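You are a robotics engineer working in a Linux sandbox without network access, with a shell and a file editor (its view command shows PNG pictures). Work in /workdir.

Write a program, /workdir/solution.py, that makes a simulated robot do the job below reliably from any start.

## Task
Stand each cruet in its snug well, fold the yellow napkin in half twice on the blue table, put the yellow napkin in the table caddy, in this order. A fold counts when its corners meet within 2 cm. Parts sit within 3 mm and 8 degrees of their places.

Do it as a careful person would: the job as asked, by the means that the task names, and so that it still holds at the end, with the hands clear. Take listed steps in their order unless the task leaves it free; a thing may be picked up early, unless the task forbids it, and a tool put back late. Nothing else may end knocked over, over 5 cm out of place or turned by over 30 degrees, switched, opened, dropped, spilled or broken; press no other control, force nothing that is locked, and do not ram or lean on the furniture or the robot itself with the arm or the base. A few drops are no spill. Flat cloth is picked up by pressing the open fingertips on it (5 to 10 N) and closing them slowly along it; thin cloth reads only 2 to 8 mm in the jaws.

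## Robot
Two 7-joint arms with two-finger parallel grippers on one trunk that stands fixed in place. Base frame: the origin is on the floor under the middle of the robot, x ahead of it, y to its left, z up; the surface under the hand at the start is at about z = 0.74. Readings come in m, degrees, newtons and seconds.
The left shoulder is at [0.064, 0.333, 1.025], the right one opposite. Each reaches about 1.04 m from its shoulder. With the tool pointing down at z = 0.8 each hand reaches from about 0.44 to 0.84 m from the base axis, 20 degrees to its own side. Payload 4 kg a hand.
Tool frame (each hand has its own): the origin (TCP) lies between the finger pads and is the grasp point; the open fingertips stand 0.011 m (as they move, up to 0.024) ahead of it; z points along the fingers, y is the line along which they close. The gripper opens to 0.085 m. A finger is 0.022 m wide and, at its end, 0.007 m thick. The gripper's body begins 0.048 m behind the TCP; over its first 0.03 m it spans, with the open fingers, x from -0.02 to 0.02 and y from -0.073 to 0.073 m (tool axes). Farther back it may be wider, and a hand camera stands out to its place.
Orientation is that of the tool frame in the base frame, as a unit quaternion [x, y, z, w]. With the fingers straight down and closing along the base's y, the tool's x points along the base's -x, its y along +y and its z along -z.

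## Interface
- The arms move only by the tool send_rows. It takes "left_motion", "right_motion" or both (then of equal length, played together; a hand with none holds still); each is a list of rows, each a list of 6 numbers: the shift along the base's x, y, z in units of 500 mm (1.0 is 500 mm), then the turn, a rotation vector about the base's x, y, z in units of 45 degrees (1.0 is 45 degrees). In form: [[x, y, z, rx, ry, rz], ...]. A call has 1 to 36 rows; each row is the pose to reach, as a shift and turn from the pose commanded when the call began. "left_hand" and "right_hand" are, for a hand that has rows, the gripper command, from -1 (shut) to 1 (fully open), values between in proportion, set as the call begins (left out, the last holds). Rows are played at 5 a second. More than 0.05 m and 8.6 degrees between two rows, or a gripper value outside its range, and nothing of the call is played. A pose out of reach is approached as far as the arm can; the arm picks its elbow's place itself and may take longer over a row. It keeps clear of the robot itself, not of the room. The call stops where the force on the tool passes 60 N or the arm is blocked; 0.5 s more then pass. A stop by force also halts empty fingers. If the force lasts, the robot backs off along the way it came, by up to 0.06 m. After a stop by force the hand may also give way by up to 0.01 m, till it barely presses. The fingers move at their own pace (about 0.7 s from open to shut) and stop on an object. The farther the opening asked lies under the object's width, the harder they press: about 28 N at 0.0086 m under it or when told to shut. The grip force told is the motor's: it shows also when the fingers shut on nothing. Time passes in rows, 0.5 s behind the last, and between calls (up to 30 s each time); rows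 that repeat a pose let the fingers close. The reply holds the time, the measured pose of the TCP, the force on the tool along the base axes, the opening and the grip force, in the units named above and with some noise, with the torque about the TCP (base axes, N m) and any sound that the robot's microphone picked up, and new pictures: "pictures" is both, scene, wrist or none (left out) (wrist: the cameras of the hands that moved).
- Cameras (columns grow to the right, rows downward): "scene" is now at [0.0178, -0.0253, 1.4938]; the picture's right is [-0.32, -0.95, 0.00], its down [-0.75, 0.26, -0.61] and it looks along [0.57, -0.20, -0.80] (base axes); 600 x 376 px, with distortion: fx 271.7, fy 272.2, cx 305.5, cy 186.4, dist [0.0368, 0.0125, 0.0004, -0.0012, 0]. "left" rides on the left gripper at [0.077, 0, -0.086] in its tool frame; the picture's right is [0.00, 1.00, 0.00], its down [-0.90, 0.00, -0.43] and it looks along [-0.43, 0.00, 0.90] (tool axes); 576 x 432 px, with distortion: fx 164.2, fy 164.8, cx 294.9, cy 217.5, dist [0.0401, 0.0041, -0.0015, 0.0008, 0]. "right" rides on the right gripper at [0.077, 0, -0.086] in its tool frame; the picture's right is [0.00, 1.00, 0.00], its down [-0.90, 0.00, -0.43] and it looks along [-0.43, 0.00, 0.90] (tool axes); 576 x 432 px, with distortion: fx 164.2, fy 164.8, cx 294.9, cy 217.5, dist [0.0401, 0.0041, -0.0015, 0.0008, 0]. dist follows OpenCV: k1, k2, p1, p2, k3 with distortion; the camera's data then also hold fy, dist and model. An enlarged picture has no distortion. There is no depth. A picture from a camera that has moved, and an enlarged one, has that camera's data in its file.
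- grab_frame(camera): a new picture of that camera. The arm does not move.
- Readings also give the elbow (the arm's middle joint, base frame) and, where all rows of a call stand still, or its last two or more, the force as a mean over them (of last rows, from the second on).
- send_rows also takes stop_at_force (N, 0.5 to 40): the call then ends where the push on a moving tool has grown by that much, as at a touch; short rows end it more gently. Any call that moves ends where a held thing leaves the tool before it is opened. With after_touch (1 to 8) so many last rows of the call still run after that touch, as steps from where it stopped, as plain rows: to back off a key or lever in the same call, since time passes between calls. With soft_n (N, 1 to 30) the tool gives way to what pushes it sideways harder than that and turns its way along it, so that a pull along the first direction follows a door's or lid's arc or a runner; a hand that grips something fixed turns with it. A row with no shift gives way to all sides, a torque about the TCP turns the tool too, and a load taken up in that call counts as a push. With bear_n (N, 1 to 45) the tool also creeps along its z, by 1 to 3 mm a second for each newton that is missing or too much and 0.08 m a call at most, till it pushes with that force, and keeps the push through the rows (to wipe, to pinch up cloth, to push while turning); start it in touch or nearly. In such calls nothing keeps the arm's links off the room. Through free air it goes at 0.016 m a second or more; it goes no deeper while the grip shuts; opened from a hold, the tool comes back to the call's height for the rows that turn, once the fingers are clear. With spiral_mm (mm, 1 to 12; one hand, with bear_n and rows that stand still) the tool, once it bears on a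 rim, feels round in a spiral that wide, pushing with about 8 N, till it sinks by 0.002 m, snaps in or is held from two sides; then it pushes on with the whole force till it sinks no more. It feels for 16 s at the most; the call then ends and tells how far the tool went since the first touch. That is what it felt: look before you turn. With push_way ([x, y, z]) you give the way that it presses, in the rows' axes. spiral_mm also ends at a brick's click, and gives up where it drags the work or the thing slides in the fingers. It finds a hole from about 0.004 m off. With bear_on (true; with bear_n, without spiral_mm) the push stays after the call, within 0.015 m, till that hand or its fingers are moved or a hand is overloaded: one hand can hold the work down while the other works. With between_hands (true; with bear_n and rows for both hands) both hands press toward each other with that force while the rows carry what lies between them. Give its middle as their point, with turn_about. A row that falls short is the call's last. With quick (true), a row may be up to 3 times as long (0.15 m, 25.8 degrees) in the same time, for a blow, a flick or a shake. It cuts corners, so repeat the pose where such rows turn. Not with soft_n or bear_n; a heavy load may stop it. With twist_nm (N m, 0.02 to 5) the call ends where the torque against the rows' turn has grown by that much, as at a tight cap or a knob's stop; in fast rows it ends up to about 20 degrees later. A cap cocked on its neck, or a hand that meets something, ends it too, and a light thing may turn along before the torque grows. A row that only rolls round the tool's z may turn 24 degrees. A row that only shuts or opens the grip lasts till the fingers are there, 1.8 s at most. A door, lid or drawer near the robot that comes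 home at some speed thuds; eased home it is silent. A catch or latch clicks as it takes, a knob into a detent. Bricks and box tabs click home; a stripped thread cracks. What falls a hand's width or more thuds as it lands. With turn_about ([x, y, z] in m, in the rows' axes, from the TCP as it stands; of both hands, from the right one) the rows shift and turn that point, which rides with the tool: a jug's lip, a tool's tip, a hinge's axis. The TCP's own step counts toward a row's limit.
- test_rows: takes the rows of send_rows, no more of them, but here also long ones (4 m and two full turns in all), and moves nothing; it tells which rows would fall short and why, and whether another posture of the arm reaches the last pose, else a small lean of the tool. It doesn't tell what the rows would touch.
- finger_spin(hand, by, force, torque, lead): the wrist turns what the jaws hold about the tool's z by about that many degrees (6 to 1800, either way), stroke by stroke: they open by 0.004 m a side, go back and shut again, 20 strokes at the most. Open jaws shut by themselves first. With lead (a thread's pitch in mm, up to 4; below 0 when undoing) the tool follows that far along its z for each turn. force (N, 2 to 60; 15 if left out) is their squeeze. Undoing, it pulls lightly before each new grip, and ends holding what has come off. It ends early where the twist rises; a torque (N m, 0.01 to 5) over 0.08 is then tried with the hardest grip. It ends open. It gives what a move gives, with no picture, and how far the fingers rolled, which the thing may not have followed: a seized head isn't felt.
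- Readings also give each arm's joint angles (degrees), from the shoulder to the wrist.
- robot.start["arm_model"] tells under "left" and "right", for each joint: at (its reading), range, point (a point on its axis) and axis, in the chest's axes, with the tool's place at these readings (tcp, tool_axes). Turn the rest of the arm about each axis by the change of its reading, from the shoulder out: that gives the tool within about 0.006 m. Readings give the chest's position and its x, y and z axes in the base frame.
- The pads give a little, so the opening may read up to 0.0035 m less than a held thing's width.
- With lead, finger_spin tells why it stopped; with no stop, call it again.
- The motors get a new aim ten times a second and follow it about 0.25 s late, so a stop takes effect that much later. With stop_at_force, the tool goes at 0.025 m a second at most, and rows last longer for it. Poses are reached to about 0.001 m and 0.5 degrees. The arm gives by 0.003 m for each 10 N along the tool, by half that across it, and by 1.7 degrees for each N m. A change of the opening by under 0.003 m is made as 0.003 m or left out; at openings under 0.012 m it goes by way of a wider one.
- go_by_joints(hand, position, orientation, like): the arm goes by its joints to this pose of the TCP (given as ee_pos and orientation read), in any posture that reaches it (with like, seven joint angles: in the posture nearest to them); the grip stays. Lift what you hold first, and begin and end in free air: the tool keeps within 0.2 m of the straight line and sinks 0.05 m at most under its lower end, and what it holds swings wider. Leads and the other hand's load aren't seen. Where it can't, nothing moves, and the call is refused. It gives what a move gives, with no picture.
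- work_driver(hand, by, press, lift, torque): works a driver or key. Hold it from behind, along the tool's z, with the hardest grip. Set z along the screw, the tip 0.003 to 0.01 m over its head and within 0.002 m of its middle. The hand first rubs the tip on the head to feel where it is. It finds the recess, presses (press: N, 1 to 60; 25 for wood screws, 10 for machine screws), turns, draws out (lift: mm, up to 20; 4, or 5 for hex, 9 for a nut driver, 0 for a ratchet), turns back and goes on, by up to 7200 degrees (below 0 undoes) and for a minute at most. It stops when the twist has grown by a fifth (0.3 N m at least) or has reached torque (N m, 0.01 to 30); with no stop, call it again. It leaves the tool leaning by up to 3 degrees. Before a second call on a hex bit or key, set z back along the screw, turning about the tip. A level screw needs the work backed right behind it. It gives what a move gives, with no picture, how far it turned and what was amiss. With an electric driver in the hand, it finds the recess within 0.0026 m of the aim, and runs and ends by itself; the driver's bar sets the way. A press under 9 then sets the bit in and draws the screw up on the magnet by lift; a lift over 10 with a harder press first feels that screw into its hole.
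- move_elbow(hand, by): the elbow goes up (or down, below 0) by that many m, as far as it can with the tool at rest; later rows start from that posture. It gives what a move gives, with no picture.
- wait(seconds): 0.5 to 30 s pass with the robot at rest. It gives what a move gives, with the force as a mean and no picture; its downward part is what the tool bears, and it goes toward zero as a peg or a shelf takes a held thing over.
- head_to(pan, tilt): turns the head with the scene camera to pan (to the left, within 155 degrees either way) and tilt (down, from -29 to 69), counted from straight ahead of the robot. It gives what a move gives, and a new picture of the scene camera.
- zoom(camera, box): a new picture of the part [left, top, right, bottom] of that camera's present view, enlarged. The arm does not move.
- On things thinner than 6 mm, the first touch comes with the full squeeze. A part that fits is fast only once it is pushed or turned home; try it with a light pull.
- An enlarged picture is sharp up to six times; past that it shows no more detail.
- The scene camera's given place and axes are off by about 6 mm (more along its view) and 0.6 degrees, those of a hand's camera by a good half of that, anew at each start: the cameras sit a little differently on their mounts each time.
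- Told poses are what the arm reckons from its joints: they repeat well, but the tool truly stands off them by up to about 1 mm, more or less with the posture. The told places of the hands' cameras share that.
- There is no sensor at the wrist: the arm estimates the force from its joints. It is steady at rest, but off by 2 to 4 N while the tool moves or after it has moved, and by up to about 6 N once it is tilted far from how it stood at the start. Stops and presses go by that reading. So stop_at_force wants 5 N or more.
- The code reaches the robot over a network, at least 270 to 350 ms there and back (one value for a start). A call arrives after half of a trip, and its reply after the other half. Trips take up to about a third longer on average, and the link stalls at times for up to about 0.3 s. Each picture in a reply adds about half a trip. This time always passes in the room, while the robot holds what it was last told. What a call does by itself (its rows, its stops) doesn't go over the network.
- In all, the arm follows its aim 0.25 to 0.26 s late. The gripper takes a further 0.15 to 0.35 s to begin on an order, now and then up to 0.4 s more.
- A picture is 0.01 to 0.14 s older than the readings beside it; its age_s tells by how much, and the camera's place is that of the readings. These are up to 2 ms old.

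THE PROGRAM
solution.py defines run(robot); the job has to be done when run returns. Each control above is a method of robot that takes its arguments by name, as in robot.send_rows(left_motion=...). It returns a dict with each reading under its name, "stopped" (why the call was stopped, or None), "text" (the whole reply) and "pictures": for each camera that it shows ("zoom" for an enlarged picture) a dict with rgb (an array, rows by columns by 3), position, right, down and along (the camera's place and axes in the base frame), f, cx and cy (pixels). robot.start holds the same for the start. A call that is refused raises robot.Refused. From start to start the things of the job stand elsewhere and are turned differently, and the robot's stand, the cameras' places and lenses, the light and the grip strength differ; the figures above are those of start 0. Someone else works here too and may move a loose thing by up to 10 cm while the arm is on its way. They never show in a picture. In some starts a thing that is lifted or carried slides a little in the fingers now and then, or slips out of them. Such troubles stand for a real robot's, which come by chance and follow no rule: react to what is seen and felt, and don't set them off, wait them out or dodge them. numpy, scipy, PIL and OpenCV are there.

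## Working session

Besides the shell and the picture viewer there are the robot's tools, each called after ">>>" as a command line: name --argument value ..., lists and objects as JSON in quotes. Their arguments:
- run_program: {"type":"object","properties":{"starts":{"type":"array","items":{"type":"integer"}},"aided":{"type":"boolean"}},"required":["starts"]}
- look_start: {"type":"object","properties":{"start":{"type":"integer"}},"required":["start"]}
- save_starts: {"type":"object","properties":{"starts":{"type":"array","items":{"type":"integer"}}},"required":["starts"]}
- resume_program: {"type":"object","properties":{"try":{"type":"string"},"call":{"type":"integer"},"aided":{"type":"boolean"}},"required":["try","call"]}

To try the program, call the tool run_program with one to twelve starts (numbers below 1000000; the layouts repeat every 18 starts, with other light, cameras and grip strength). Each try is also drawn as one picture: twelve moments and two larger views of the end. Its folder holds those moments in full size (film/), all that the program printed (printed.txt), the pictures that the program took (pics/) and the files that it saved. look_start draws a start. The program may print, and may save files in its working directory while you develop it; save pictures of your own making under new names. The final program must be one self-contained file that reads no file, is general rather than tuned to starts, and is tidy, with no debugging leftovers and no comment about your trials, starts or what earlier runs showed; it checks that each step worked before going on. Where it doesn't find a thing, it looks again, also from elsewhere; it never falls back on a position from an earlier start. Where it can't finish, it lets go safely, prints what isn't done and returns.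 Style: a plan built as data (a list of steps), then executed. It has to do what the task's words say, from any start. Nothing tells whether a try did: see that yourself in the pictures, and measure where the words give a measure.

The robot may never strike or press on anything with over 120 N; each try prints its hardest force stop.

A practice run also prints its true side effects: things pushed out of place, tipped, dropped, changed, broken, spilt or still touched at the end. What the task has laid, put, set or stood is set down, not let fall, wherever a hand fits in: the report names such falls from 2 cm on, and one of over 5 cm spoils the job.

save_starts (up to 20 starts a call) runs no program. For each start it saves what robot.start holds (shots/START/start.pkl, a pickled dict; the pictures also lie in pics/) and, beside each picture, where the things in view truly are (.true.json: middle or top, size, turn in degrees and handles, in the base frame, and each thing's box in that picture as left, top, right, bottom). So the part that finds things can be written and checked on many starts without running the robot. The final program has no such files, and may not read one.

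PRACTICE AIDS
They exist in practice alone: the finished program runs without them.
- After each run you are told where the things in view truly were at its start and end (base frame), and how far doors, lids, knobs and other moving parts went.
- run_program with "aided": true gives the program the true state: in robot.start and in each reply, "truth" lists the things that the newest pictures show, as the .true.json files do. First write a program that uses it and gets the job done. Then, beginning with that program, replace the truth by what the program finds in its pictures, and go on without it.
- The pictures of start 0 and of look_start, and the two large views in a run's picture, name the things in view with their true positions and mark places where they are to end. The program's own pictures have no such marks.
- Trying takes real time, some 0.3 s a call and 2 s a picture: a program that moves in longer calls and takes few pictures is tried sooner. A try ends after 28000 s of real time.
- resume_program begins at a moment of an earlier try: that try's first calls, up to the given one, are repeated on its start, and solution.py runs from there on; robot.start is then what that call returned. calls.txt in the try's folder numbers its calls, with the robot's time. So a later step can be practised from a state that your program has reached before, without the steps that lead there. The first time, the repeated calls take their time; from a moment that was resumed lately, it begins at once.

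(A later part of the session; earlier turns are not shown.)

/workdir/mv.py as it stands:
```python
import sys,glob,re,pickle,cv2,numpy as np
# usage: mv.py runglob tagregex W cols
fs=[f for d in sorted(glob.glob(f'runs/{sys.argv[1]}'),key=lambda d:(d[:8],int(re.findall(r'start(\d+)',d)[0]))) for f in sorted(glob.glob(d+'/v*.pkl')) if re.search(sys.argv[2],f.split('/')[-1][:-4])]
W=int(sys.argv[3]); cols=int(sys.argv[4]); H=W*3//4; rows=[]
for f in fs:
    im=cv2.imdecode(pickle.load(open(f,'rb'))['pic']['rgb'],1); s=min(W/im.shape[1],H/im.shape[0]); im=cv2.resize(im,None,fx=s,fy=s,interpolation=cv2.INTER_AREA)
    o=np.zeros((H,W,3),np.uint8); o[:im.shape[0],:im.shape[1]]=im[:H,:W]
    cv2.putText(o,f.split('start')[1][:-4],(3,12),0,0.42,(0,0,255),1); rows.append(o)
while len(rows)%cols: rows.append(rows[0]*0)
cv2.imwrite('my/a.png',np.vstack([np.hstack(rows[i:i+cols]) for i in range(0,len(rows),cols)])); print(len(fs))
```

>>> run_program --starts '[1,2,3,8,9,10,13,14,15,17,29,31]' --aided true

```text
start 1: the program ran to its end; ended at 461 s after 171 calls; force stops 0; side effects: none; picture: runs/030_start1/film.png
truly, at the start (base frame, m): table caddy middle [0.687, 0.049, 0.753], turned 0.0 degrees; oil cruet middle [0.696, -0.572, 0.798], turned -94.0 degrees; vinegar cruet middle [0.69, -0.652, 0.793], turned -94.0 degrees; mustard cruet middle [0.616, -0.566, 0.776], turned -94.0 degrees; salt cruet middle [0.643, -0.622, 0.782], turned -2.0 degrees; pepper cruet middle [0.538, -0.601, 0.779], turned -118.0 degrees; herb cruet middle [0.567, -0.671, 0.776], turned 74.0 degrees; yellow napkin middle [0.655, -0.335, 0.749], its own corners [[0.786, -0.189, 0.741], [0.643, -0.189, 0.741], [0.507, -0.478, 0.741], [0.68, -0.474, 0.741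]], 47% lying open; blue table top [0.813, -0.26, 0.74], turned -90.0 degrees; table caddy top [0.687, 0.015, 0.747], turned 0.0 degrees; cork tray middle [0.613, -0.606, 0.747], turned -94.0 degrees
truly, at the end (base frame, m): table caddy middle [0.687, 0.049, 0.753], turned 0.0 degrees; oil cruet middle [0.696, -0.572, 0.798], turned -94.0 degrees; vinegar cruet middle [0.69, -0.652, 0.793], turned -94.0 degrees; mustard cruet middle [0.616, -0.566, 0.776], turned -94.0 degrees; salt cruet middle [0.643, -0.622, 0.782], turned -2.0 degrees; pepper cruet middle [0.538, -0.601, 0.779], turned -118.0 degrees; yellow napkin middle [0.68, 0.026, 0.758], its own corners [[0.754, -0.042, 0.748], [0.74, -0.034, 0.747], [0.759, -0.059, 0.749], [0.761, -0.034, 0.754]], 25% lying open; blue table top [0.813, -0.26, 0.74], turned -90.0 degrees; table caddy top [0.687, 0.015, 0.747], turned 0.0 degrees
truly, parts that move: radio tuning knob turns from 0 (shut) to 270 (open) degrees: 0 at the start, 0 to 0 on the way, 0 at the end
fold [359, 173] c1-c0 [10, 3, 0] c2-c3 [-9, 1, 3]
fold [182, 181] c1-c0 [2, -12, 0] c2-c3 [-5, 17, 13] c3-c0 [8, -14, 1] spread 22
fold [182, 181] c1-c0 [-2, 11, 0] c2-c3 [2, -19, 12] c3-c0 [-8, 15, 1] spread 23
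fold [280, 202] c1-c0 [-14, 8, -1] c2-c3 [-2, -25, -5]
check the napkin in the caddy: the napkin does not lie within the caddy
fold [215, 53] c1-c0 [-14, 8, -1] c2-c3 [-2, -25, -5] c3-c0 [7, 8, 6] spread 31
check the napkin in the caddy: the napkin does not lie within the caddy
Not done: check the napkin in the caddy

start 2: the program ran to its end; ended at 453 s after 164 calls; force stops 0; side effects: none; picture: runs/030_start2/film.png
truly, at the start (base frame, m): table caddy middle [0.612, -0.044, 0.753], turned -88.0 degrees; oil cruet middle [0.665, -0.692, 0.798], turned -123.0 degrees; vinegar cruet middle [0.677, -0.759, 0.793], turned -2.0 degrees; mustard cruet middle [0.578, -0.67, 0.776], turned -90.0 degrees; salt cruet middle [0.429, -0.674, 0.776], turned -113.0 degrees; pepper cruet middle [0.487, -0.761, 0.779], turned -2.0 degrees; herb cruet middle [0.598, -0.734, 0.776], turned -51.0 degrees; yellow napkin middle [0.559, -0.448, 0.749], its own corners [[0.651, -0.274, 0.741], [0.508, -0.31, 0.741], [0.45, -0.62, 0.741], [0.617, -0.576, 0.741]], 47% lying open; blue table top [0.763, -0.36, 0.74], turned -90.0 degrees; table caddy top [0.579, -0.046, 0.747], turned -88.0 degrees; cork tray middle [0.578, -0.71, 0.747], turned -90.0 degrees
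truly, at the end (base frame, m): table caddy middle [0.612, -0.044, 0.753], turned -88.0 degrees; oil cruet middle [0.665, -0.692, 0.798], turned -123.0 degrees; vinegar cruet middle [0.677, -0.759, 0.793], turned -2.0 degrees; mustard cruet middle [0.578, -0.67, 0.776], turned -90.0 degrees; salt cruet middle [0.429, -0.674, 0.776], turned -113.0 degrees; herb cruet middle [0.598, -0.734, 0.776], turned -51.0 degrees; yellow napkin middle [0.58, -0.044, 0.759], its own corners [[0.594, -0.101, 0.748], [0.588, -0.074, 0.748], [0.657, -0.121, 0.748], [0.654, -0.107, 0.748]], 24% lying open; blue table top [0.763, -0.36, 0.74], turned -90.0 degrees; table caddy top [0.579, -0.046, 0.747], turned -88.0 degrees
fold [357, 171] c1-c0 [7, 1, 0] c2-c3 [-11, 1, 1]
fold [180, 178] c1-c0 [6, -6, -1] c2-c3 [1, 12, 2] c3-c0 [2, -10, 1] spread 12
fold [181, 179] c1-c0 [-6, 6, -1] c2-c3 [-2, -11, 2] c3-c0 [-3, 9, 1] spread 11
fold [172, 168] c1-c0 [-6, 27, 0] c2-c3 [3, -14, 0] c3-c0 [60, -5, 0] spread 83
Done: the cruets stand in their wells and the folded napkin lies in the caddy.

start 3: the program ran to its end; ended at 674 s after 261 calls; force stops 0; side effects: none; picture: runs/030_start3/film.png
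truly, at the start (base frame, m): table caddy middle [0.658, -0.036, 0.753], turned 12.0 degrees; oil cruet middle [0.679, -0.676, 0.798], turned -97.0 degrees; vinegar cruet middle [0.659, -0.766, 0.793], turned -76.0 degrees; mustard cruet middle [0.6, -0.666, 0.776], turned -97.0 degrees; salt cruet middle [0.505, -0.65, 0.782], turned -77.0 degrees; pepper cruet middle [0.628, -0.609, 0.773], turned 49.0 degrees; herb cruet middle [0.511, -0.736, 0.776], turned -97.0 degrees; yellow napkin middle [0.602, -0.414, 0.749], its own corners [[0.707, -0.247, 0.741], [0.564, -0.273, 0.741], [0.477, -0.578, 0.741], [0.649, -0.547, 0.741]], 47% lying open; blue table top [0.763, -0.36, 0.74], turned -90.0 degrees; table caddy top [0.665, -0.068, 0.747], turned 12.0 degrees; cork tray middle [0.595, -0.706, 0.747], turned -97.0 degrees
truly, at the end (base frame, m): table caddy middle [0.658, -0.036, 0.753], turned 12.0 degrees; oil cruet middle [0.679, -0.676, 0.798], turned -97.0 degrees; vinegar cruet middle [0.659, -0.766, 0.793], turned -76.0 degrees; mustard cruet middle [0.6, -0.666, 0.776], turned -97.0 degrees; salt cruet middle [0.505, -0.65, 0.782], turned -77.0 degrees; pepper cruet middle [0.628, -0.609, 0.773], turned 49.0 degrees; herb cruet middle [0.511, -0.736, 0.776], turned -97.0 degrees; yellow napkin middle [0.473, -0.315, 0.752], its own corners [[0.506, -0.384, 0.741], [0.453, -0.384, 0.741], [0.534, -0.372, 0.741], [0.511, -0.348, 0.741]], 19% lying open; blue table top [0.763, -0.36, 0.74], turned -90.0 degrees; table caddy top [0.665, -0.068, 0.747], turned 12.0 degrees; cork tray middle [0.595, -0.706, 0.747], turned -97.0 degrees
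fold [358, 172] c1-c0 [11, 1, 0] c2-c3 [-9, 0, 5]
fold [183, 180] c1-c0 [5, -8, -1] c2-c3 [-6, 17, 13] c3-c0 [9, -15, 0] spread 22
fold [182, 179] c1-c0 [-4, 8, -1] c2-c3 [4, -19, 12] c3-c0 [-8, 16, 0] spread 23
put the napkin in the caddy: the hand has no free way into the caddy
put the napkin in the caddy: the hand has no free way into the caddy
put the napkin in the caddy: the hand has no free way into the caddy
put the napkin in the caddy: the napkin does not come to lie at the table's edge
Not done: put the napkin in the caddy; check the napkin in the caddy

start 8: the program ran to its end; ended at 394 s after 141 calls; force stops 0; side effects: none; picture: runs/030_start8/film.png
truly, at the start (base frame, m): table caddy middle [0.663, 0.056, 0.753], turned -89.0 degrees; oil cruet middle [0.712, -0.573, 0.798], turned -18.0 degrees; vinegar cruet middle [0.655, -0.641, 0.793], turned -103.0 degrees; mustard cruet middle [0.616, -0.579, 0.776], turned 133.0 degrees; salt cruet middle [0.51, -0.562, 0.782], turned -61.0 degrees; pepper cruet middle [0.521, -0.606, 0.779], turned -160.0 degrees; herb cruet middle [0.562, -0.647, 0.776], turned -74.0 degrees; yellow napkin middle [0.64, -0.369, 0.753], its own corners [[0.714, -0.186, 0.741], [0.578, -0.238, 0.741], [0.584, -0.543, 0.747], [0.73, -0.485, 0.755]], 43% lying open; blue table top [0.813, -0.26, 0.74], turned -90.0 degrees; table caddy top [0.629, 0.055, 0.747], turned -89.0 degrees; cork tray middle [0.628, -0.587, 0.747], turned -74.0 degrees
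truly, at the end (base frame, m): table caddy middle [0.663, 0.056, 0.753], turned -89.0 degrees; oil cruet middle [0.712, -0.573, 0.798], turned -18.0 degrees; vinegar cruet middle [0.655, -0.641, 0.793], turned -103.0 degrees; mustard cruet middle [0.616, -0.579, 0.776], turned 133.0 degrees; salt cruet middle [0.51, -0.562, 0.782], turned -61.0 degrees; pepper cruet middle [0.521, -0.606, 0.779], turned -160.0 degrees; herb cruet middle [0.562, -0.647, 0.776], turned -74.0 degrees; yellow napkin middle [0.74, -0.3, 0.756], its own corners [[0.718, -0.375, 0.741], [0.758, -0.209, 0.741], [0.707, -0.13, 0.741], [0.653, -0.328, 0.762]], 27% lying open; blue table top [0.813, -0.26, 0.74], turned -90.0 degrees; table caddy top [0.629, 0.055, 0.747], turned -89.0 degrees; cork tray middle [0.628, -0.587, 0.747], turned -74.0 degrees
fold [353, 170] c1-c0 [2, 3, 0] c2-c3 [-13, 4, 5]
fold the napkin in half again: the napkin's far side has not come to lie straight
fold the napkin in half again: the right hand does not get over the napkin
fold the napkin in half again: the right hand does not get over the napkin
fold the napkin in half again: the right hand does not get over the napkin
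Not done: fold the napkin in half again; check the second fold; turn; check turn; put the napkin in the caddy; check the napkin in the caddy

start 9: the program ran to its end; ended at 460 s after 166 calls; force stops 0; side effects: none; picture: runs/030_start9/film.png
truly, at the start (base frame, m): table caddy middle [0.667, 0.086, 0.753], turned -92.0 degrees; oil cruet middle [0.649, -0.57, 0.798], turned -36.0 degrees; vinegar cruet middle [0.736, -0.65, 0.793], turned -171.0 degrees; mustard cruet middle [0.55, -0.606, 0.776], turned 7.0 degrees; salt cruet middle [0.531, -0.554, 0.782], turned -77.0 degrees; pepper cruet middle [0.485, -0.603, 0.773], turned -163.0 degrees; herb cruet middle [0.647, -0.65, 0.776], turned 21.0 degrees; yellow napkin middle [0.704, -0.313, 0.75], its own corners [[0.841, -0.173, 0.741], [0.701, -0.168, 0.741], [0.552, -0.451, 0.741], [0.723, -0.453, 0.741]], 46% lying open; blue table top [0.813, -0.26, 0.74], turned -90.0 degrees; table caddy top [0.634, 0.087, 0.747], turned -92.0 degrees
truly, at the end (base frame, m): table caddy middle [0.667, 0.086, 0.753], turned -92.0 degrees; oil cruet middle [0.649, -0.57, 0.798], turned -36.0 degrees; vinegar cruet middle [0.736, -0.65, 0.793], turned -171.0 degrees; mustard cruet middle [0.55, -0.606, 0.776], turned 7.0 degrees; salt cruet middle [0.531, -0.554, 0.782], turned -77.0 degrees; pepper cruet middle [0.485, -0.603, 0.773], turned -163.0 degrees; herb cruet middle [0.647, -0.65, 0.776], turned 21.0 degrees; yellow napkin middle [0.638, 0.088, 0.757], its own corners [[0.66, 0.05, 0.747], [0.651, 0.064, 0.748], [0.708, 0.005, 0.748], [0.7, 0.027, 0.748]], 25% lying open; blue table top [0.813, -0.26, 0.74], turned -90.0 degrees; table caddy top [0.634, 0.087,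 0.747], turned -92.0 degrees
truly, parts that move: radio tuning knob turns from 0 (shut) to 270 (open) degrees: 0 at the start, 0 to 0 on the way, 0 at the end
fold [353, 171] c1-c0 [7, 2, 0] c2-c3 [-10, 1, 3]
fold [180, 180] c1-c0 [4, -9, -1] c2-c3 [-5, 16, 13] c3-c0 [9, -15, 0] spread 21
fold [180, 180] c1-c0 [-3, 9, -1] c2-c3 [3, -18, 13] c3-c0 [-8, 16, 0] spread 22
fold [175, 173] c1-c0 [-9, 14, 1] c2-c3 [8, -22, 0] c3-c0 [40, -23, 1] spread 82
Done: the cruets stand in their wells and the folded napkin lies in the caddy.

start 10: the program ran to its end; ended at 653 s after 267 calls; force stops 0; side effects: none; picture: runs/030_start10/film.png
truly, at the start (base frame, m): table caddy middle [0.622, -0.005, 0.753], turned -94.0 degrees; oil cruet middle [0.727, -0.587, 0.798], turned 83.0 degrees; vinegar cruet middle [0.711, -0.664, 0.793], turned -89.0 degrees; mustard cruet middle [0.645, -0.617, 0.776], turned 98.0 degrees; salt cruet middle [0.644, -0.681, 0.782], turned -34.0 degrees; pepper cruet middle [0.55, -0.586, 0.779], turned -89.0 degrees; herb cruet middle [0.489, -0.598, 0.77], turned -150.0 degrees; yellow napkin middle [0.616, -0.415, 0.751], its own corners [[0.705, -0.239, 0.742], [0.566, -0.279, 0.741], [0.564, -0.583, 0.75], [0.684, -0.545, 0.748]], 44% lying open; blue table top [0.813, -0.31, 0.74], turned -90.0 degrees; table caddy top [0.588, -0.003, 0.747], turned -94.0 degrees; cork tray middle [0.631, -0.625, 0.747], turned -89.0 degrees
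truly, at the end (base frame, m): table caddy middle [0.622, -0.005, 0.753], turned -94.0 degrees; oil cruet middle [0.727, -0.587, 0.798], turned 83.0 degrees; vinegar cruet middle [0.711, -0.664, 0.793], turned -89.0 degrees; mustard cruet middle [0.645, -0.617, 0.776], turned 98.0 degrees; salt cruet middle [0.644, -0.681, 0.782], turned -34.0 degrees; pepper cruet middle [0.55, -0.586, 0.779], turned -89.0 degrees; herb cruet middle [0.489, -0.598, 0.77], turned -150.0 degrees; yellow napkin middle [0.512, -0.308, 0.753], its own corners [[0.505, -0.524, 0.741], [0.595, -0.281, 0.747], [0.602, -0.126, 0.762], [0.452, -0.341, 0.741]], 35% lying open; blue table top [0.813, -0.31, 0.74], turned -90.0 degrees; table caddy top [0.588, -0.003, 0.747], turned -94.0 degrees; cork tray middle [0.631, -0.625, 0.747], turned -89.0 degrees
fold [356, 171] c1-c0 [1, 3, 0] c2-c3 [-12, 2, 1]
fold the napkin in half again: the napkin's far side has not come to lie straight
fold the napkin in half again: the napkin does not come to lie at the table's edge
fold the napkin in half again: the napkin does not come to lie at the table's edge
fold the napkin in half again: the napkin does not come to lie at the table's edge
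Not done: fold the napkin in half again; check the second fold; turn; check turn; put the napkin in the caddy; check the napkin in the caddy

start 13: the program ran to its end; ended at 462 s after 165 calls; force stops 0; side effects: none; picture: runs/030_start13/film.png
truly, at the start (base frame, m): table caddy middle [0.68, 0.06, 0.753], turned -176.0 degrees; oil cruet middle [0.71, -0.559, 0.798], turned 120.0 degrees; vinegar cruet middle [0.723, -0.652, 0.793], turned -74.0 degrees; mustard cruet middle [0.645, -0.597, 0.776], turned 153.0 degrees; salt cruet middle [0.618, -0.677, 0.782], turned 63.0 degrees; pepper cruet middle [0.539, -0.689, 0.779], turned -7.0 degrees; herb cruet middle [0.536, -0.56, 0.77], turned -141.0 degrees; yellow napkin middle [0.666, -0.368, 0.749], its own corners [[0.773, -0.203, 0.741], [0.632, -0.226, 0.741], [0.539, -0.53, 0.741], [0.71, -0.503, 0.741]], 47% lying open; blue table top [0.813, -0.26, 0.74], turned -90.0 degrees; table caddy top [0.677, 0.094, 0.747], turned -176.0 degrees; cork tray middle [0.635, -0.635, 0.747], turned -74.0 degrees
truly, at the end (base frame, m): table caddy middle [0.68, 0.06, 0.753], turned -176.0 degrees; oil cruet middle [0.71, -0.559, 0.798], turned 120.0 degrees; vinegar cruet middle [0.723, -0.652, 0.793], turned -74.0 degrees; mustard cruet middle [0.645, -0.597, 0.776], turned 153.0 degrees; salt cruet middle [0.618, -0.677, 0.782], turned 63.0 degrees; herb cruet middle [0.536, -0.56, 0.77], turned -141.0 degrees; yellow napkin middle [0.679, 0.09, 0.76], its own corners [[0.703, 0.024, 0.75], [0.695, 0.044, 0.747], [0.759, 0.014, 0.748], [0.754, 0.024, 0.748]], 25% lying open; blue table top [0.813, -0.26, 0.74], turned -90.0 degrees; table caddy top [0.677, 0.094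, 0.747], turned -176.0 degrees
truly, parts that move: radio tuning knob turns from 0 (shut) to 270 (open) degrees: 0 at the start, 0 to 0 on the way, 0 at the end; radio volume knob turns from 0 (shut) to 270 (open) degrees: 0 at the start, 0 to 0 on the way, 0 at the end
fold [358, 171] c1-c0 [10, 3, 0] c2-c3 [-8, 0, 0]
fold [179, 176] c1-c0 [5, -8, -1] c2-c3 [0, 10, 1] c3-c0 [3, -9, 1] spread 10
fold [180, 177] c1-c0 [-5, 7, -1] c2-c3 [-2, -8, 0] c3-c0 [-3, 7, 1] spread 9
fold [171, 168] c1-c0 [-8, 20, -3] c2-c3 [5, -10, 0] c3-c0 [51, 0, -2] spread 71
Done: the cruets stand in their wells and the folded napkin lies in the caddy.

start 14: the program ran to its end; ended at 454 s after 166 calls; force stops 0; side effects: none; picture: runs/030_start14/film.png
truly, at the start (base frame, m): table caddy middle [0.674, 0.017, 0.753], turned -99.0 degrees; oil cruet middle [0.716, -0.596, 0.798], turned -82.0 degrees; vinegar cruet middle [0.727, -0.675, 0.793], turned -82.0 degrees; mustard cruet middle [0.637, -0.607, 0.776], turned -82.0 degrees; salt cruet middle [0.668, -0.69, 0.782], turned -122.0 degrees; pepper cruet middle [0.529, -0.606, 0.779], turned -109.0 degrees; herb cruet middle [0.608, -0.692, 0.776], turned -157.0 degrees; yellow napkin middle [0.649, -0.391, 0.749], its own corners [[0.748, -0.221, 0.741], [0.6, -0.252, 0.741], [0.534, -0.561, 0.741], [0.7, -0.521, 0.741]], 47% lying open; blue table top [0.813, -0.31, 0.74], turned -90.0 degrees; table caddy top [0.641, 0.022, 0.747], turned -99.0 degrees; cork tray middle [0.642, -0.647, 0.747], turned -82.0 degrees
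truly, at the end (base frame, m): table caddy middle [0.674, 0.017, 0.753], turned -99.0 degrees; oil cruet middle [0.716, -0.596, 0.798], turned -82.0 degrees; vinegar cruet middle [0.727, -0.675, 0.793], turned -82.0 degrees; mustard cruet middle [0.637, -0.607, 0.776], turned -82.0 degrees; salt cruet middle [0.668, -0.69, 0.782], turned -122.0 degrees; pepper cruet middle [0.529, -0.606, 0.779], turned -109.0 degrees; herb cruet middle [0.608, -0.692, 0.776], turned -157.0 degrees; yellow napkin middle [0.647, 0.024, 0.761], its own corners [[0.652, -0.037, 0.748], [0.655, -0.012, 0.747], [0.681, -0.052, 0.748], [0.684, -0.033, 0.747]], 23% lying open; blue table top [0.813, -0.31, 0.74], turned -90.0 degrees; table caddy top [0.641, 0.022, 0.747], turned -99.0 degrees
truly, parts that move: radio tuning knob turns from 0 (shut) to 270 (open) degrees: 0 at the start, 0 to 0 on the way, 0 at the end
fold [354, 172] c1-c0 [9, 1, 0] c2-c3 [-11, -2, 2]
fold [181, 177] c1-c0 [9, -4, 0] c2-c3 [-8, 18, 15] c3-c0 [8, -19, 1] spread 25
fold [182, 179] c1-c0 [-8, 4, 0] c2-c3 [5, -19, 14] c3-c0 [-6, 20, 1] spread 24
fold [171, 155] c1-c0 [3, 25, -1] c2-c3 [-3, -19, 1] c3-c0 [32, 4, -1] spread 48
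Done: the cruets stand in their wells and the folded napkin lies in the caddy.

start 15: the program ran to its end; ended at 459 s after 165 calls; force stops 0; side effects: none; picture: runs/030_start15/film.png
truly, at the start (base frame, m): table caddy middle [0.616, 0.08, 0.753], turned 82.0 degrees; oil cruet middle [0.708, -0.57, 0.798], turned -90.0 degrees; vinegar cruet middle [0.723, -0.654, 0.793], turned -103.0 degrees; mustard cruet middle [0.628, -0.57, 0.776], turned -90.0 degrees; salt cruet middle [0.628, -0.65, 0.782], turned -90.0 degrees; pepper cruet middle [0.582, -0.668, 0.779], turned -164.0 degrees; herb cruet middle [0.729, -0.512, 0.77], turned -23.0 degrees; yellow napkin middle [0.652, -0.314, 0.749], its own corners [[0.757, -0.147, 0.741], [0.615, -0.173, 0.741], [0.527, -0.478, 0.741], [0.7, -0.447, 0.741]], 47% lying open; blue table top [0.813, -0.26, 0.74], turned -90.0 degrees; table caddy top [0.649, 0.075, 0.747], turned 82.0 degrees; cork tray middle [0.628, -0.61, 0.747], turned -90.0 degrees
truly, at the end (base frame, m): table caddy middle [0.616, 0.08, 0.753], turned 82.0 degrees; oil cruet middle [0.708, -0.57, 0.798], turned -90.0 degrees; vinegar cruet middle [0.723, -0.654, 0.793], turned -103.0 degrees; mustard cruet middle [0.628, -0.57, 0.776], turned -90.0 degrees; herb cruet middle [0.729, -0.512, 0.77], turned -23.0 degrees; yellow napkin middle [0.651, 0.064, 0.756], its own corners [[0.735, 0.075, 0.748], [0.711, 0.072, 0.748], [0.747, 0.126, 0.751], [0.72, 0.121, 0.748]], 26% lying open; blue table top [0.813, -0.26, 0.74], turned -90.0 degrees; table caddy top [0.649, 0.075, 0.747], turned 82.0 degrees
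truly, parts that move: radio tuning knob turns from 0 (shut) to 270 (open) degrees: 0 at the start, 0 to 0 on the way, 0 at the end
fold [356, 173] c1-c0 [11, 1, 0] c2-c3 [-8, 0, 5]
fold [185, 182] c1-c0 [3, -11, 0] c2-c3 [-8, 18, 14] c3-c0 [11, -12, 1] spread 24
fold [183, 183] c1-c0 [-3, 10, 0] c2-c3 [4, -20, 13] c3-c0 [-10, 12, 1] spread 24
fold [176, 175] c1-c0 [-24, -3, 0] c2-c3 [27, 5, 3] c3-c0 [-15, 46, 0] spread 65
Done: the cruets stand in their wells and the folded napkin lies in the caddy.

start 17: the program ran to its end; ended at 467 s after 166 calls; force stops 0; side effects: none; picture: runs/030_start17/film.png
truly, at the start (base frame, m): table caddy middle [0.618, -0.039, 0.753], turned -88.0 degrees; oil cruet middle [0.644, -0.659, 0.798], turned 138.0 degrees; vinegar cruet middle [0.633, -0.754, 0.793], turned -94.0 degrees; mustard cruet middle [0.559, -0.649, 0.776], turned 108.0 degrees; salt cruet middle [0.561, -0.745, 0.782], turned -131.0 degrees; pepper cruet middle [0.508, -0.721, 0.779], turned -143.0 degrees; herb cruet middle [0.453, -0.772, 0.776], turned -128.0 degrees; yellow napkin middle [0.604, -0.452, 0.749], its own corners [[0.685, -0.272, 0.742], [0.538, -0.323, 0.741], [0.554, -0.621, 0.741], [0.671, -0.573, 0.741]], 46% lying open; blue table top [0.763, -0.36, 0.74], turned -90.0 degrees; table caddy top [0.585, -0.04, 0.747], turned -88.0 degrees; cork tray middle [0.556, -0.709, 0.747], turned -94.0 degrees
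truly, at the end (base frame, m): table caddy middle [0.618, -0.039, 0.753], turned -88.0 degrees; oil cruet middle [0.644, -0.659, 0.798], turned 138.0 degrees; vinegar cruet middle [0.633, -0.754, 0.793], turned -94.0 degrees; mustard cruet middle [0.559, -0.649, 0.776], turned 108.0 degrees; yellow napkin middle [0.588, -0.038, 0.755], its own corners [[0.617, -0.108, 0.748], [0.617, -0.082, 0.748], [0.673, -0.111, 0.748], [0.668, -0.106, 0.748]], 24% lying open; blue table top [0.763, -0.36, 0.74], turned -90.0 degrees; table caddy top [0.585, -0.04, 0.747], turned -88.0 degrees
truly, parts that move: radio tuning knob turns from 0 (shut) to 270 (open) degrees: 0 at the start, 0 to 0 on the way, 0 at the end
fold [355, 171] c1-c0 [11, 0, 0] c2-c3 [-3, -1, 1]
fold [184, 175] c1-c0 [10, -1, 0] c2-c3 [-3, 8, 1] c3-c0 [5, -2, 1] spread 11
fold [179, 178] c1-c0 [-11, 1, 0] c2-c3 [2, -8, 1] c3-c0 [-6, 2, 1] spread 11
fold [173, 164] c1-c0 [0, 26, 0] c2-c3 [5, -5, 0] c3-c0 [51, 2, 0] spread 63
Done: the cruets stand in their wells and the folded napkin lies in the caddy.

start 29: the program ran to its end; ended at 449 s after 162 calls; force stops 0; side effects: none; picture: runs/030_start29/film.png
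truly, at the start (base frame, m): table caddy middle [0.618, -0.042, 0.753], turned -177.0 degrees; oil cruet middle [0.68, -0.695, 0.798], turned -93.0 degrees; vinegar cruet middle [0.658, -0.792, 0.793], turned -32.0 degrees; mustard cruet middle [0.575, -0.707, 0.776], turned 85.0 degrees; salt cruet middle [0.574, -0.759, 0.782], turned 64.0 degrees; pepper cruet middle [0.499, -0.668, 0.779], turned -146.0 degrees; herb cruet middle [0.481, -0.79, 0.776], turned 4.0 degrees; yellow napkin middle [0.602, -0.414, 0.749], its own corners [[0.707, -0.247, 0.741], [0.564, -0.273, 0.741], [0.477, -0.578, 0.741], [0.649, -0.547, 0.741]], 47% lying open; blue table top [0.763, -0.36, 0.74], turned -90.0 degrees; table caddy top [0.617, -0.009, 0.747], turned -177.0 degrees; cork tray middle [0.598, -0.73, 0.747], turned -93.0 degrees
truly, at the end (base frame, m): table caddy middle [0.618, -0.042, 0.753], turned -177.0 degrees; oil cruet middle [0.68, -0.695, 0.798], turned -93.0 degrees; vinegar cruet middle [0.658, -0.792, 0.793], turned -32.0 degrees; mustard cruet middle [0.575, -0.707, 0.776], turned 85.0 degrees; salt cruet middle [0.574, -0.759, 0.782], turned 64.0 degrees; pepper cruet middle [0.499, -0.668, 0.779], turned -146.0 degrees; yellow napkin middle [0.622, -0.013, 0.759], its own corners [[0.664, -0.08, 0.748], [0.64, -0.054, 0.748], [0.703, -0.089, 0.748], [0.7, -0.075, 0.748]], 24% lying open; blue table top [0.763, -0.36, 0.74], turned -90.0 degrees; table caddy top [0.617, -0.009, 0.747], turned -177.0 degrees
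truly, parts that move: radio tuning knob turns from 0 (shut) to 270 (open) degrees: 0 at the start, 0 to 0 on the way, 0 at the end; radio volume knob turns from 0 (shut) to 270 (open) degrees: 0 at the start, 0 to 0 on the way, 0 at the end
fold [356, 172] c1-c0 [9, 3, 0] c2-c3 [-11, 2, 4]
fold [180, 179] c1-c0 [5, -6, -1] c2-c3 [2, 11, 4] c3-c0 [1, -9, 0] spread 12
fold [182, 179] c1-c0 [-6, 6, -1] c2-c3 [-2, -12, 4] c3-c0 [-2, 10, 0] spread 13
fold [168, 166] c1-c0 [-24, 26, 0] c2-c3 [3, -14, 0] c3-c0 [36, 5, 0] spread 72
Done: the cruets stand in their wells and the folded napkin lies in the caddy.

start 31: the program ran to its end; ended at 464 s after 164 calls; force stops 0; side effects: none; picture: runs/030_start31/film.png
truly, at the start (base frame, m): table caddy middle [0.68, 0.06, 0.753], turned -176.0 degrees; oil cruet middle [0.71, -0.559, 0.798], turned 120.0 degrees; vinegar cruet middle [0.723, -0.652, 0.793], turned -74.0 degrees; mustard cruet middle [0.645, -0.597, 0.776], turned 153.0 degrees; salt cruet middle [0.618, -0.677, 0.782], turned 63.0 degrees; pepper cruet middle [0.539, -0.689, 0.779], turned -7.0 degrees; herb cruet middle [0.536, -0.56, 0.77], turned -141.0 degrees; yellow napkin middle [0.666, -0.368, 0.749], its own corners [[0.773, -0.203, 0.741], [0.632, -0.226, 0.741], [0.539, -0.53, 0.741], [0.71, -0.503, 0.741]], 47% lying open; blue table top [0.813, -0.26, 0.74], turned -90.0 degrees; table caddy top [0.677, 0.094, 0.747], turned -176.0 degrees
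truly, at the end (base frame, m): table caddy middle [0.68, 0.06, 0.753], turned -176.0 degrees; oil cruet middle [0.71, -0.559, 0.798], turned 120.0 degrees; vinegar cruet middle [0.723, -0.652, 0.793], turned -74.0 degrees; mustard cruet middle [0.645, -0.597, 0.776], turned 153.0 degrees; salt cruet middle [0.618, -0.677, 0.782], turned 63.0 degrees; pepper cruet middle [0.539, -0.689, 0.779], turned -7.0 degrees; herb cruet middle [0.536, -0.56, 0.77], turned -141.0 degrees; yellow napkin middle [0.684, 0.095, 0.759], its own corners [[0.696, 0.039, 0.748], [0.692, 0.064, 0.748], [0.767, 0.022, 0.748], [0.761, 0.034, 0.75]], 24% lying open; blue table top [0.813, -0.26, 0.74], turned -90.0 degrees; table caddy top [0.677, 0.094, 0.747], turned -176.0 degrees
truly, parts that move: radio tuning knob turns from 0 (shut) to 270 (open) degrees: 0 at the start, 0 to 0 on the way, 0 at the end; radio volume knob turns from 0 (shut) to 270 (open) degrees: 0 at the start, 0 to 0 on the way, 0 at the end
fold [362, 175] c1-c0 [15, 4, 1] c2-c3 [-9, 3, 5]
fold [183, 178] c1-c0 [5, -8, -1] c2-c3 [2, 9, 4] c3-c0 [1, -8, 0] spread 10
fold [184, 179] c1-c0 [-5, 8, -1] c2-c3 [-2, -9, 4] c3-c0 [-1, 8, 0] spread 10
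fold [172, 171] c1-c0 [-4, 25, 0] c2-c3 [6, -12, -2] c3-c0 [65, -5, 2] spread 86
Done: the cruets stand in their wells and the folded napkin lies in the caddy.
```

```bash
cd /workdir && python mv.py '030_start[29]' 'f2hang|f2laid|f3|over|incaddy' 400 4
```

```text
12
```

View /workdir/my/a.png

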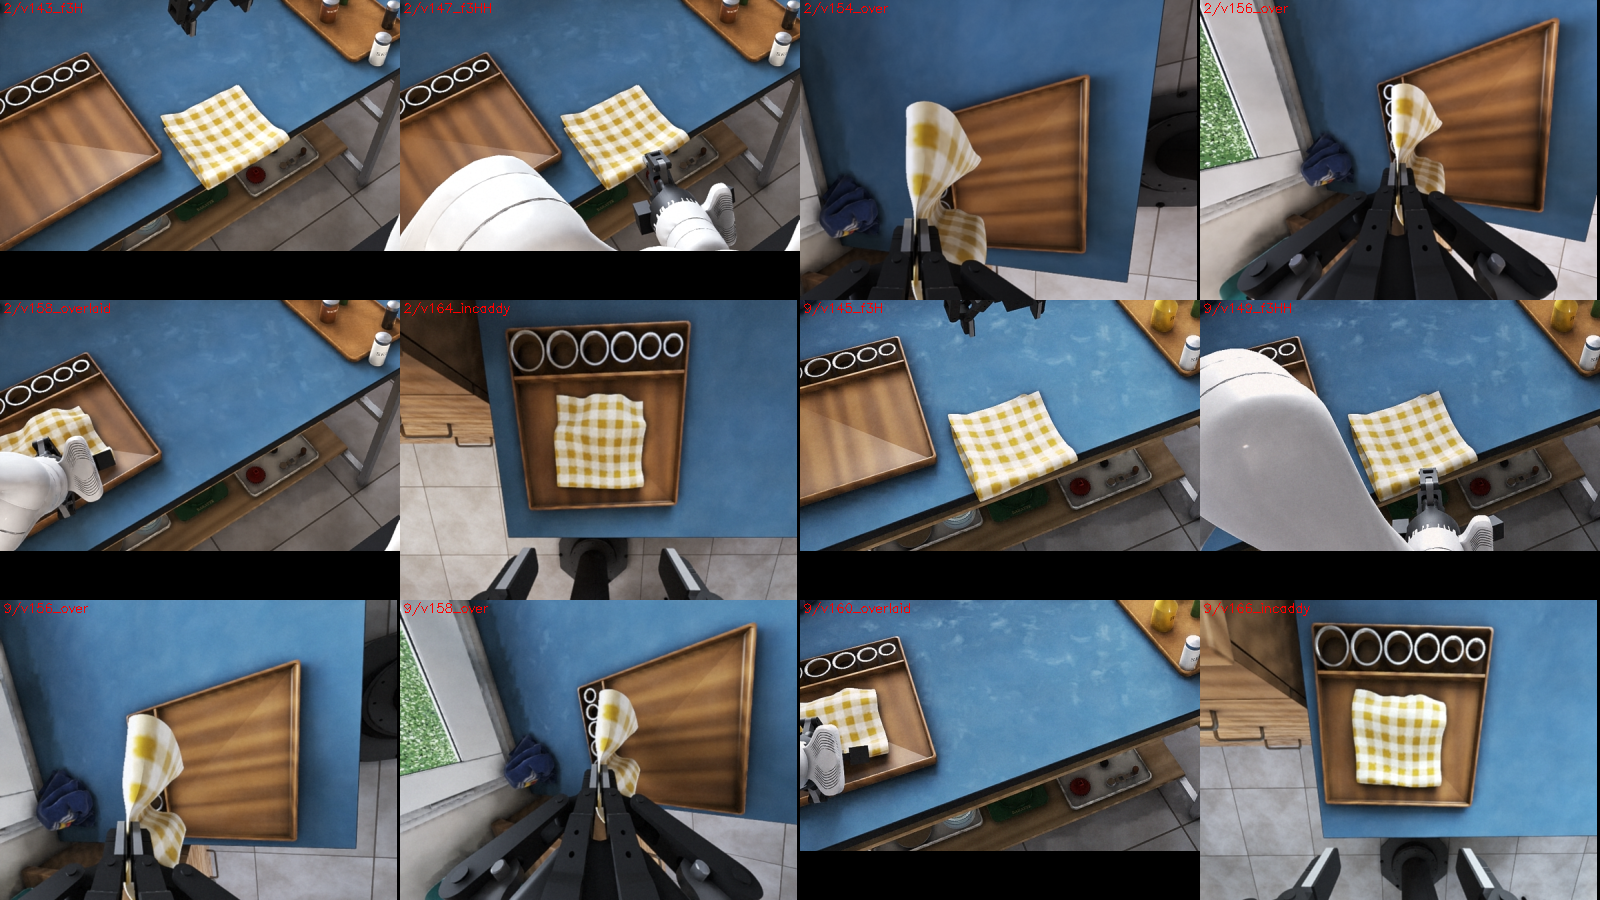

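```bash
cd /workdir && for d in runs/02[678]_start*; do echo $d $(grep -E "^(fold2|caddy|FAILED)" $d/printed.txt | cut -c1-110 | tr '\n' '|'); done | head -40; grep -n "carry_in(job" runs/027_start0/solution.py runs/026_start*/solution.py | head -4
```

```text
runs/026_start0 FAILED the napkin's near side does not come to lie along the table's edge|
runs/026_start18 FAILED the napkin's near side does not come to lie along the table's edge|
runs/026_start36 FAILED the napkin's near side does not come to lie along the table's edge|
runs/026_start54 FAILED the napkin's near side does not come to lie along the table's edge|
runs/026_start72 FAILED the napkin's near side does not come to lie along the table's edge|
runs/026_start90 FAILED the napkin's near side does not come to lie along the table's edge|
runs/027_start0 fold2 16 [[-12, 10, -2], [1, 1, -2], [-5, 9, 1], [0, 0, 0]] [180, 173]|caddy 17 [[-16, 6, -2], [-2, -1, -2], [-1, 7, 1], [0, 0, 0]]|
runs/027_start18 fold2 15 [[-8, 8, -2], [3, -2, -2], [-4, 7, 1], [0, 0, 0]] [182, 177]|caddy 17 [[-15, 3, -2], [-1, -6, -2], [-1, 7, 1], [0, 0, 0]]|
runs/027_start36 FAILED the left hand did not get to its place: out of reach|
runs/027_start54 fold2 14 [[-11, 9, -1], [2, 3, -1], [-5, 10, 1], [0, 0, 0]] [179, 177]|caddy 20 [[-19, 6, -2], [-4, 6, -2], [-5, 9, 0], [0, 0, 0]]|
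runs/027_start72 FAILED the left hand did not get to its place: out of reach|
runs/027_start90 FAILED the left hand did not get to its place: out of reach|
runs/028_start0 fold2 14 [[-13, 1, -2], [0, -3, -2], [-8, -3, 4], [0, 0, 0]] [179, 174]|
runs/028_start1 fold2 12 [[-11, 0, -2], [1, -1, -2], [-4, -1, 1], [0, 0, 0]] [180, 175]|
runs/028_start10 fold2 15 [[-12, 7, -5], [2, 4, -5], [-4, 7, 5], [0, 0, 0]] [180, 175]|
runs/028_start11 fold2 23 [[-22, -6, 1], [-9, -9, 0], [-10, -2, 10], [0, 0, 0]] [180, 178]|
runs/028_start15 fold2 20 [[-15, -10, 1], [4, -4, 0], [-13, -1, 5], [0, 0, 0]] [183, 182]|
runs/028_start17 fold2 16 [[-7, 8, -4], [5, 3, -4], [-4, -7, 0], [0, 0, 0]] [178, 172]|
runs/028_start2 fold2 12 [[-8, 1, -5], [1, -2, -5], [-2, -9, -1], [0, 0, 0]] [180, 174]|
runs/028_start3 fold2 14 [[-11, -1, -1], [3, -3, -1], [-6, -1, 4], [0, 0, 0]] [179, 176]|
runs/028_start4 fold2 14 [[-14, -1, -1], [-2, -2, -2], [-3, -3, 0], [0, 0, 0]] [180, 175]|
runs/028_start5 fold2 11 [[-8, 2, -3], [3, -1, -3], [-3, -4, 1], [0, 0, 0]] [179, 173]|
runs/028_start6 fold2 13 [[-11, -1, -1], [2, -2, -1], [-4, 1, 3], [0, 0, 0]] [180, 176]|
runs/028_start8 FAILED the napkin's near side does not come to lie along the table's edge|
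runs/027_start0/solution.py:1416:def carry_in(job, napkin, mode):
runs/027_start0/solution.py:1439:    carry_in(job, n, k // 2)
runs/026_start0/solution.py:1414:def carry_in(job, napkin, mode):
runs/026_start0/solution.py:1437:    carry_in(job, n, k // 2)
```

```bash
cd /workdir && for s in 8 10 3 1; do echo == $s; grep -E "^R (taken|FAIL|fold|lower|hang|laid|edge|option)" runs/030_start$s/log.txt | cut -c1-170 | head -16; done | head -70
```

```text
== 8
R taken [0.0016, 0.0016] [[-15, -128], [-10, -467]] true [[323, -141, 1], [-9, -137, 17], [-2, -464, 15], [316, -466, 1]]
R hang [[-9, -135, 39], [-51, -138, 374], [-46, -465, 370], [-21, -463, 40]]
R lower [[17, -128], [16, -464]] true [[17, -131, 1], [242, -139, 147], [246, -466, 146], [19, -461, 1]]
R laid [[9, -130, 1], [16, -129, 22], [22, -454, 20], [26, -460, 1]]
R fold [353, 170] c1-c0 [2, 3, 0] c2-c3 [-13, 4, 5]
R edge [[17, -238], [10, -369]] [[17, -218], [8, -389]] true [[345, -208, 1], [348, -210, 1], [20, -223, 1], [16, -237, 1]]
R edge [[-17, -232], [-18, -362]] [[-19, -212], [-20, -382]] true [[312, -191, 1], [315, -193, 1], [-16, -218, 0], [-16, -232, -8]]
R taken [0.0016, 0.0019] [[-19, -212], [-20, -382]] true [[312, -191, 1], [315, -193, 1], [-11, -219, 19], [-16, -232, -8]]
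R hang [[-35, -344, -5], [-24, -208, 45], [-48, -219, 376], [-63, -383, 253]]
R lower [[55, -197], [35, -440]] true [[-8, -360, 1], [61, -198, 1], [242, -219, 150], [208, -372, 27]]
R FAIL fold the napkin in half again the napkin's far side has not come to lie straight
R edge [[210, -324], [302, -436]] [[205, -304], [316, -456]] true [[279, -377, 1], [318, -211, 1], [267, -132, 1], [214, -330, 22]]
R FAIL fold the napkin in half again the right hand does not get over the napkin
R edge [[212, -325], [302, -436]] [[205, -305], [317, -456]] true [[278, -377, 1], [318, -211, 1], [267, -132, 1], [213, -330, 22]]
R FAIL fold the napkin in half again the right hand does not get over the napkin
R edge [[211, -324], [301, -434]] [[205, -304], [314, -454]] true [[278, -377, 1], [318, -211, 1], [266, -132, 1], [213, -330, 22]]
== 10
R taken [0.0016, 0.0016] [[-15, -182], [-15, -517]] true [[322, -188, 1], [-9, -189, 19], [-7, -516, 19], [322, -518, 1]]
R hang [[-21, -182, 39], [-52, -188, 375], [-48, -518, 375], [-30, -514, 35]]
R lower [[18, -181], [17, -513]] true [[18, -182, 1], [240, -188, 149], [244, -518, 150], [19, -515, 1]]
R laid [[11, -181, 1], [17, -179, 22], [20, -508, 24], [25, -514, 1]]
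R fold [356, 171] c1-c0 [1, 3, 0] c2-c3 [-12, 2, 1]
R edge [[15, -291], [9, -421]] [[14, -271], [6, -441]] true [[346, -260, 1], [349, -261, 1], [17, -270, 1], [15, -283, 1]]
R edge [[-15, -283], [-20, -412]] [[-15, -263], [-25, -432]] true [[313, -241, 1], [315, -242, 1], [-19, -264, -1], [-19, -277, -6]]
R taken [0.0016, 0.0023] [[-15, -263], [-25, -432]] true [[313, -241, 1], [315, -242, 1], [-13, -266, 22], [-8, -291, 8]]
R hang [[-35, -391, -6], [-24, -255, 47], [-51, -268, 380], [-62, -439, 256]]
R lower [[55, -252], [45, -492]] true [[-5, -418, 1], [60, -256, 1], [238, -268, 152], [202, -402, 29]]
R FAIL fold the napkin in half again the napkin's far side has not come to lie straight
R edge [[167, -139], [286, -449]] [[173, -119], [291, -469]] true [[291, -469, 5], [246, -167, 11], [174, -123, 14], [201, -375, 1]]
R edge [[151, -132], [-4, -411]] [[164, -112], [3, -431]] true [[82, -523, 1], [160, -256, 8], [162, -125, 22], [17, -345, 1]]
R edge [[149, -132], [20, -445]] [[164, -112], [20, -465]] true [[75, -522, 1], [156, -263, 7], [161, -125, 21], [16, -343, 1]]
R edge [[149, -132], [18, -446]] [[164, -112], [18, -466]] true [[71, -522, 1], [155, -263, 7], [161, -125, 22], [14, -342, 1]]
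R edge [[149, -132], [18, -446]] [[164, -112], [18, -466]] true [[70, -522, 1], [155, -263, 8], [161, -125, 22], [14, -342, 1]]
== 3
R taken [0.0015, 0.0015] [[-14, -243], [-16, -582]] true [[324, -259, 1], [-7, -254, 16], [-9, -579, 19], [254, -571, 1]]
R hang [[-10, -248, 37], [-51, -253, 371], [-49, -578, 376], [-35, -566, 52]]
R lower [[18, -243], [34, -581]] true [[19, -246, 1], [242, -254, 146], [243, -581, 149], [32, -567, 18]]
R laid [[12, -244, 1], [27, -244, 20], [27, -569, 24], [35, -567, 6]]
R fold [358, 172] c1-c0 [11, 1, 0] c2-c3 [-9, 0, 5]
R edge [[14, -356], [10, -486]] [[14, -336], [9, -506]] true [[346, -317, 1], [347, -328, 1], [18, -338, 5], [19, -347, 1]]
R edge [[-15, -347], [-20, -473]] [[-15, -327], [-25, -493]] true [[318, -304, 1], [319, -315, 1], [-15, -328, 1], [-13, -337, -5]]
R taken [0.002, 0.002] [[-15, -327], [-25, -493]] true [[318, -304, 1], [319, -315, 1], [-10, -330, 21], [-1, -347, 7]]
R hang [[-51, -320, 38], [-30, -325, 42], [-50, -331, 376], [-46, -349, 360]]
R lower [[37, -340], [58, -518]] true [[39, -341, 2], [44, -349, 1], [241, -332, 152], [251, -349, 138]]
R laid [[37, -341, 2], [42, -349, 1], [40, -342, 26], [51, -359, 13]]
R fold [183, 180] c1-c0 [5, -8, -1] c2-c3 [-6, 17, 13] c3-c0 [9, -15, 0] spread 22
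R fold [182, 179] c1-c0 [-4, 8, -1] c2-c3 [4, -19, 12] c3-c0 [-8, 16, 0] spread 23
R edge [[41, -357], [40, -501]] [[41, -337], [41, -521]] true [[211, -506, 2], [206, -498, 1], [207, -509, 14], [202, -490, 2]]
R edge [[-20, -260], [-25, -397]] [[-19, -240], [-25, -417]] true [[146, -411, 2], [141, -403, 1], [141, -413, 14], [138, -394, 2]]
R taken [0.0036] [[-19, -240], [-25, -417]] true [[146, -410, 2], [141, -402, 1], [138, -410, 14], [137, -394, 2]]
== 1
R taken [0.0016, 0.0016] [[-15, -139], [-15, -471]] true [[317, -151, 1], [-10, -146, 19], [-8, -466, 20], [251, -463, 1]]
R hang [[-13, -137, 42], [-52, -141, 376], [-50, -468, 376], [-35, -454, 53]]
R lower [[24, -132], [30, -465]] true [[21, -132, 1], [240, -142, 149], [241, -468, 150], [27, -454, 18]]
R laid [[9, -130, 1], [25, -128, 23], [27, -455, 24], [35, -453, 7]]
R fold [359, 173] c1-c0 [10, 3, 0] c2-c3 [-9, 1, 3]
R edge [[18, -243], [10, -371]] [[20, -223], [8, -391]] true [[346, -206, 1], [349, -217, 1], [20, -222, 4], [19, -231, 1]]
R edge [[-14, -239], [-20, -365]] [[-15, -219], [-25, -385]] true [[310, -189, 1], [313, -200, 1], [-19, -218, 0], [-16, -227, -8]]
R taken [0.0019, 0.0019] [[-15, -219], [-25, -385]] true [[310, -189, 1], [313, -200, 1], [-12, -220, 22], [-2, -239, 8]]
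R hang [[-42, -196, 47], [-29, -204, 48], [-52, -222, 380], [-48, -240, 364]]
R lower [[47, -210], [56, -382]] true [[49, -210, 1], [50, -221, 1], [238, -223, 153], [249, -241, 140]]
R laid [[39, -213, 1], [42, -224, 1], [42, -212, 27], [53, -230, 13]]
R fold [182, 181] c1-c0 [2, -12, 0] c2-c3 [-5, 17, 13] c3-c0 [8, -14, 1] spread 22
R fold [182, 181] c1-c0 [-2, 11, 0] c2-c3 [2, -19, 12] c3-c0 [-8, 15, 1] spread 23
R edge [[44, -232], [47, -373]] [[44, -212], [48, -393]] true [[214, -374, 1], [212, -363, 1], [208, -378, 14], [206, -359, 2]]
R edge [[-23, -154], [-25, -291]] [[-22, -134], [-25, -311]] true [[141, -301, 1], [140, -290, 1], [135, -306, 14], [134, -287, 2]]
R taken [0.0029] [[-22, -134], [-25, -311]] true [[140, -301, 1], [139, -290, 1], [131, -305, 13], [132, -287, 2]]
```

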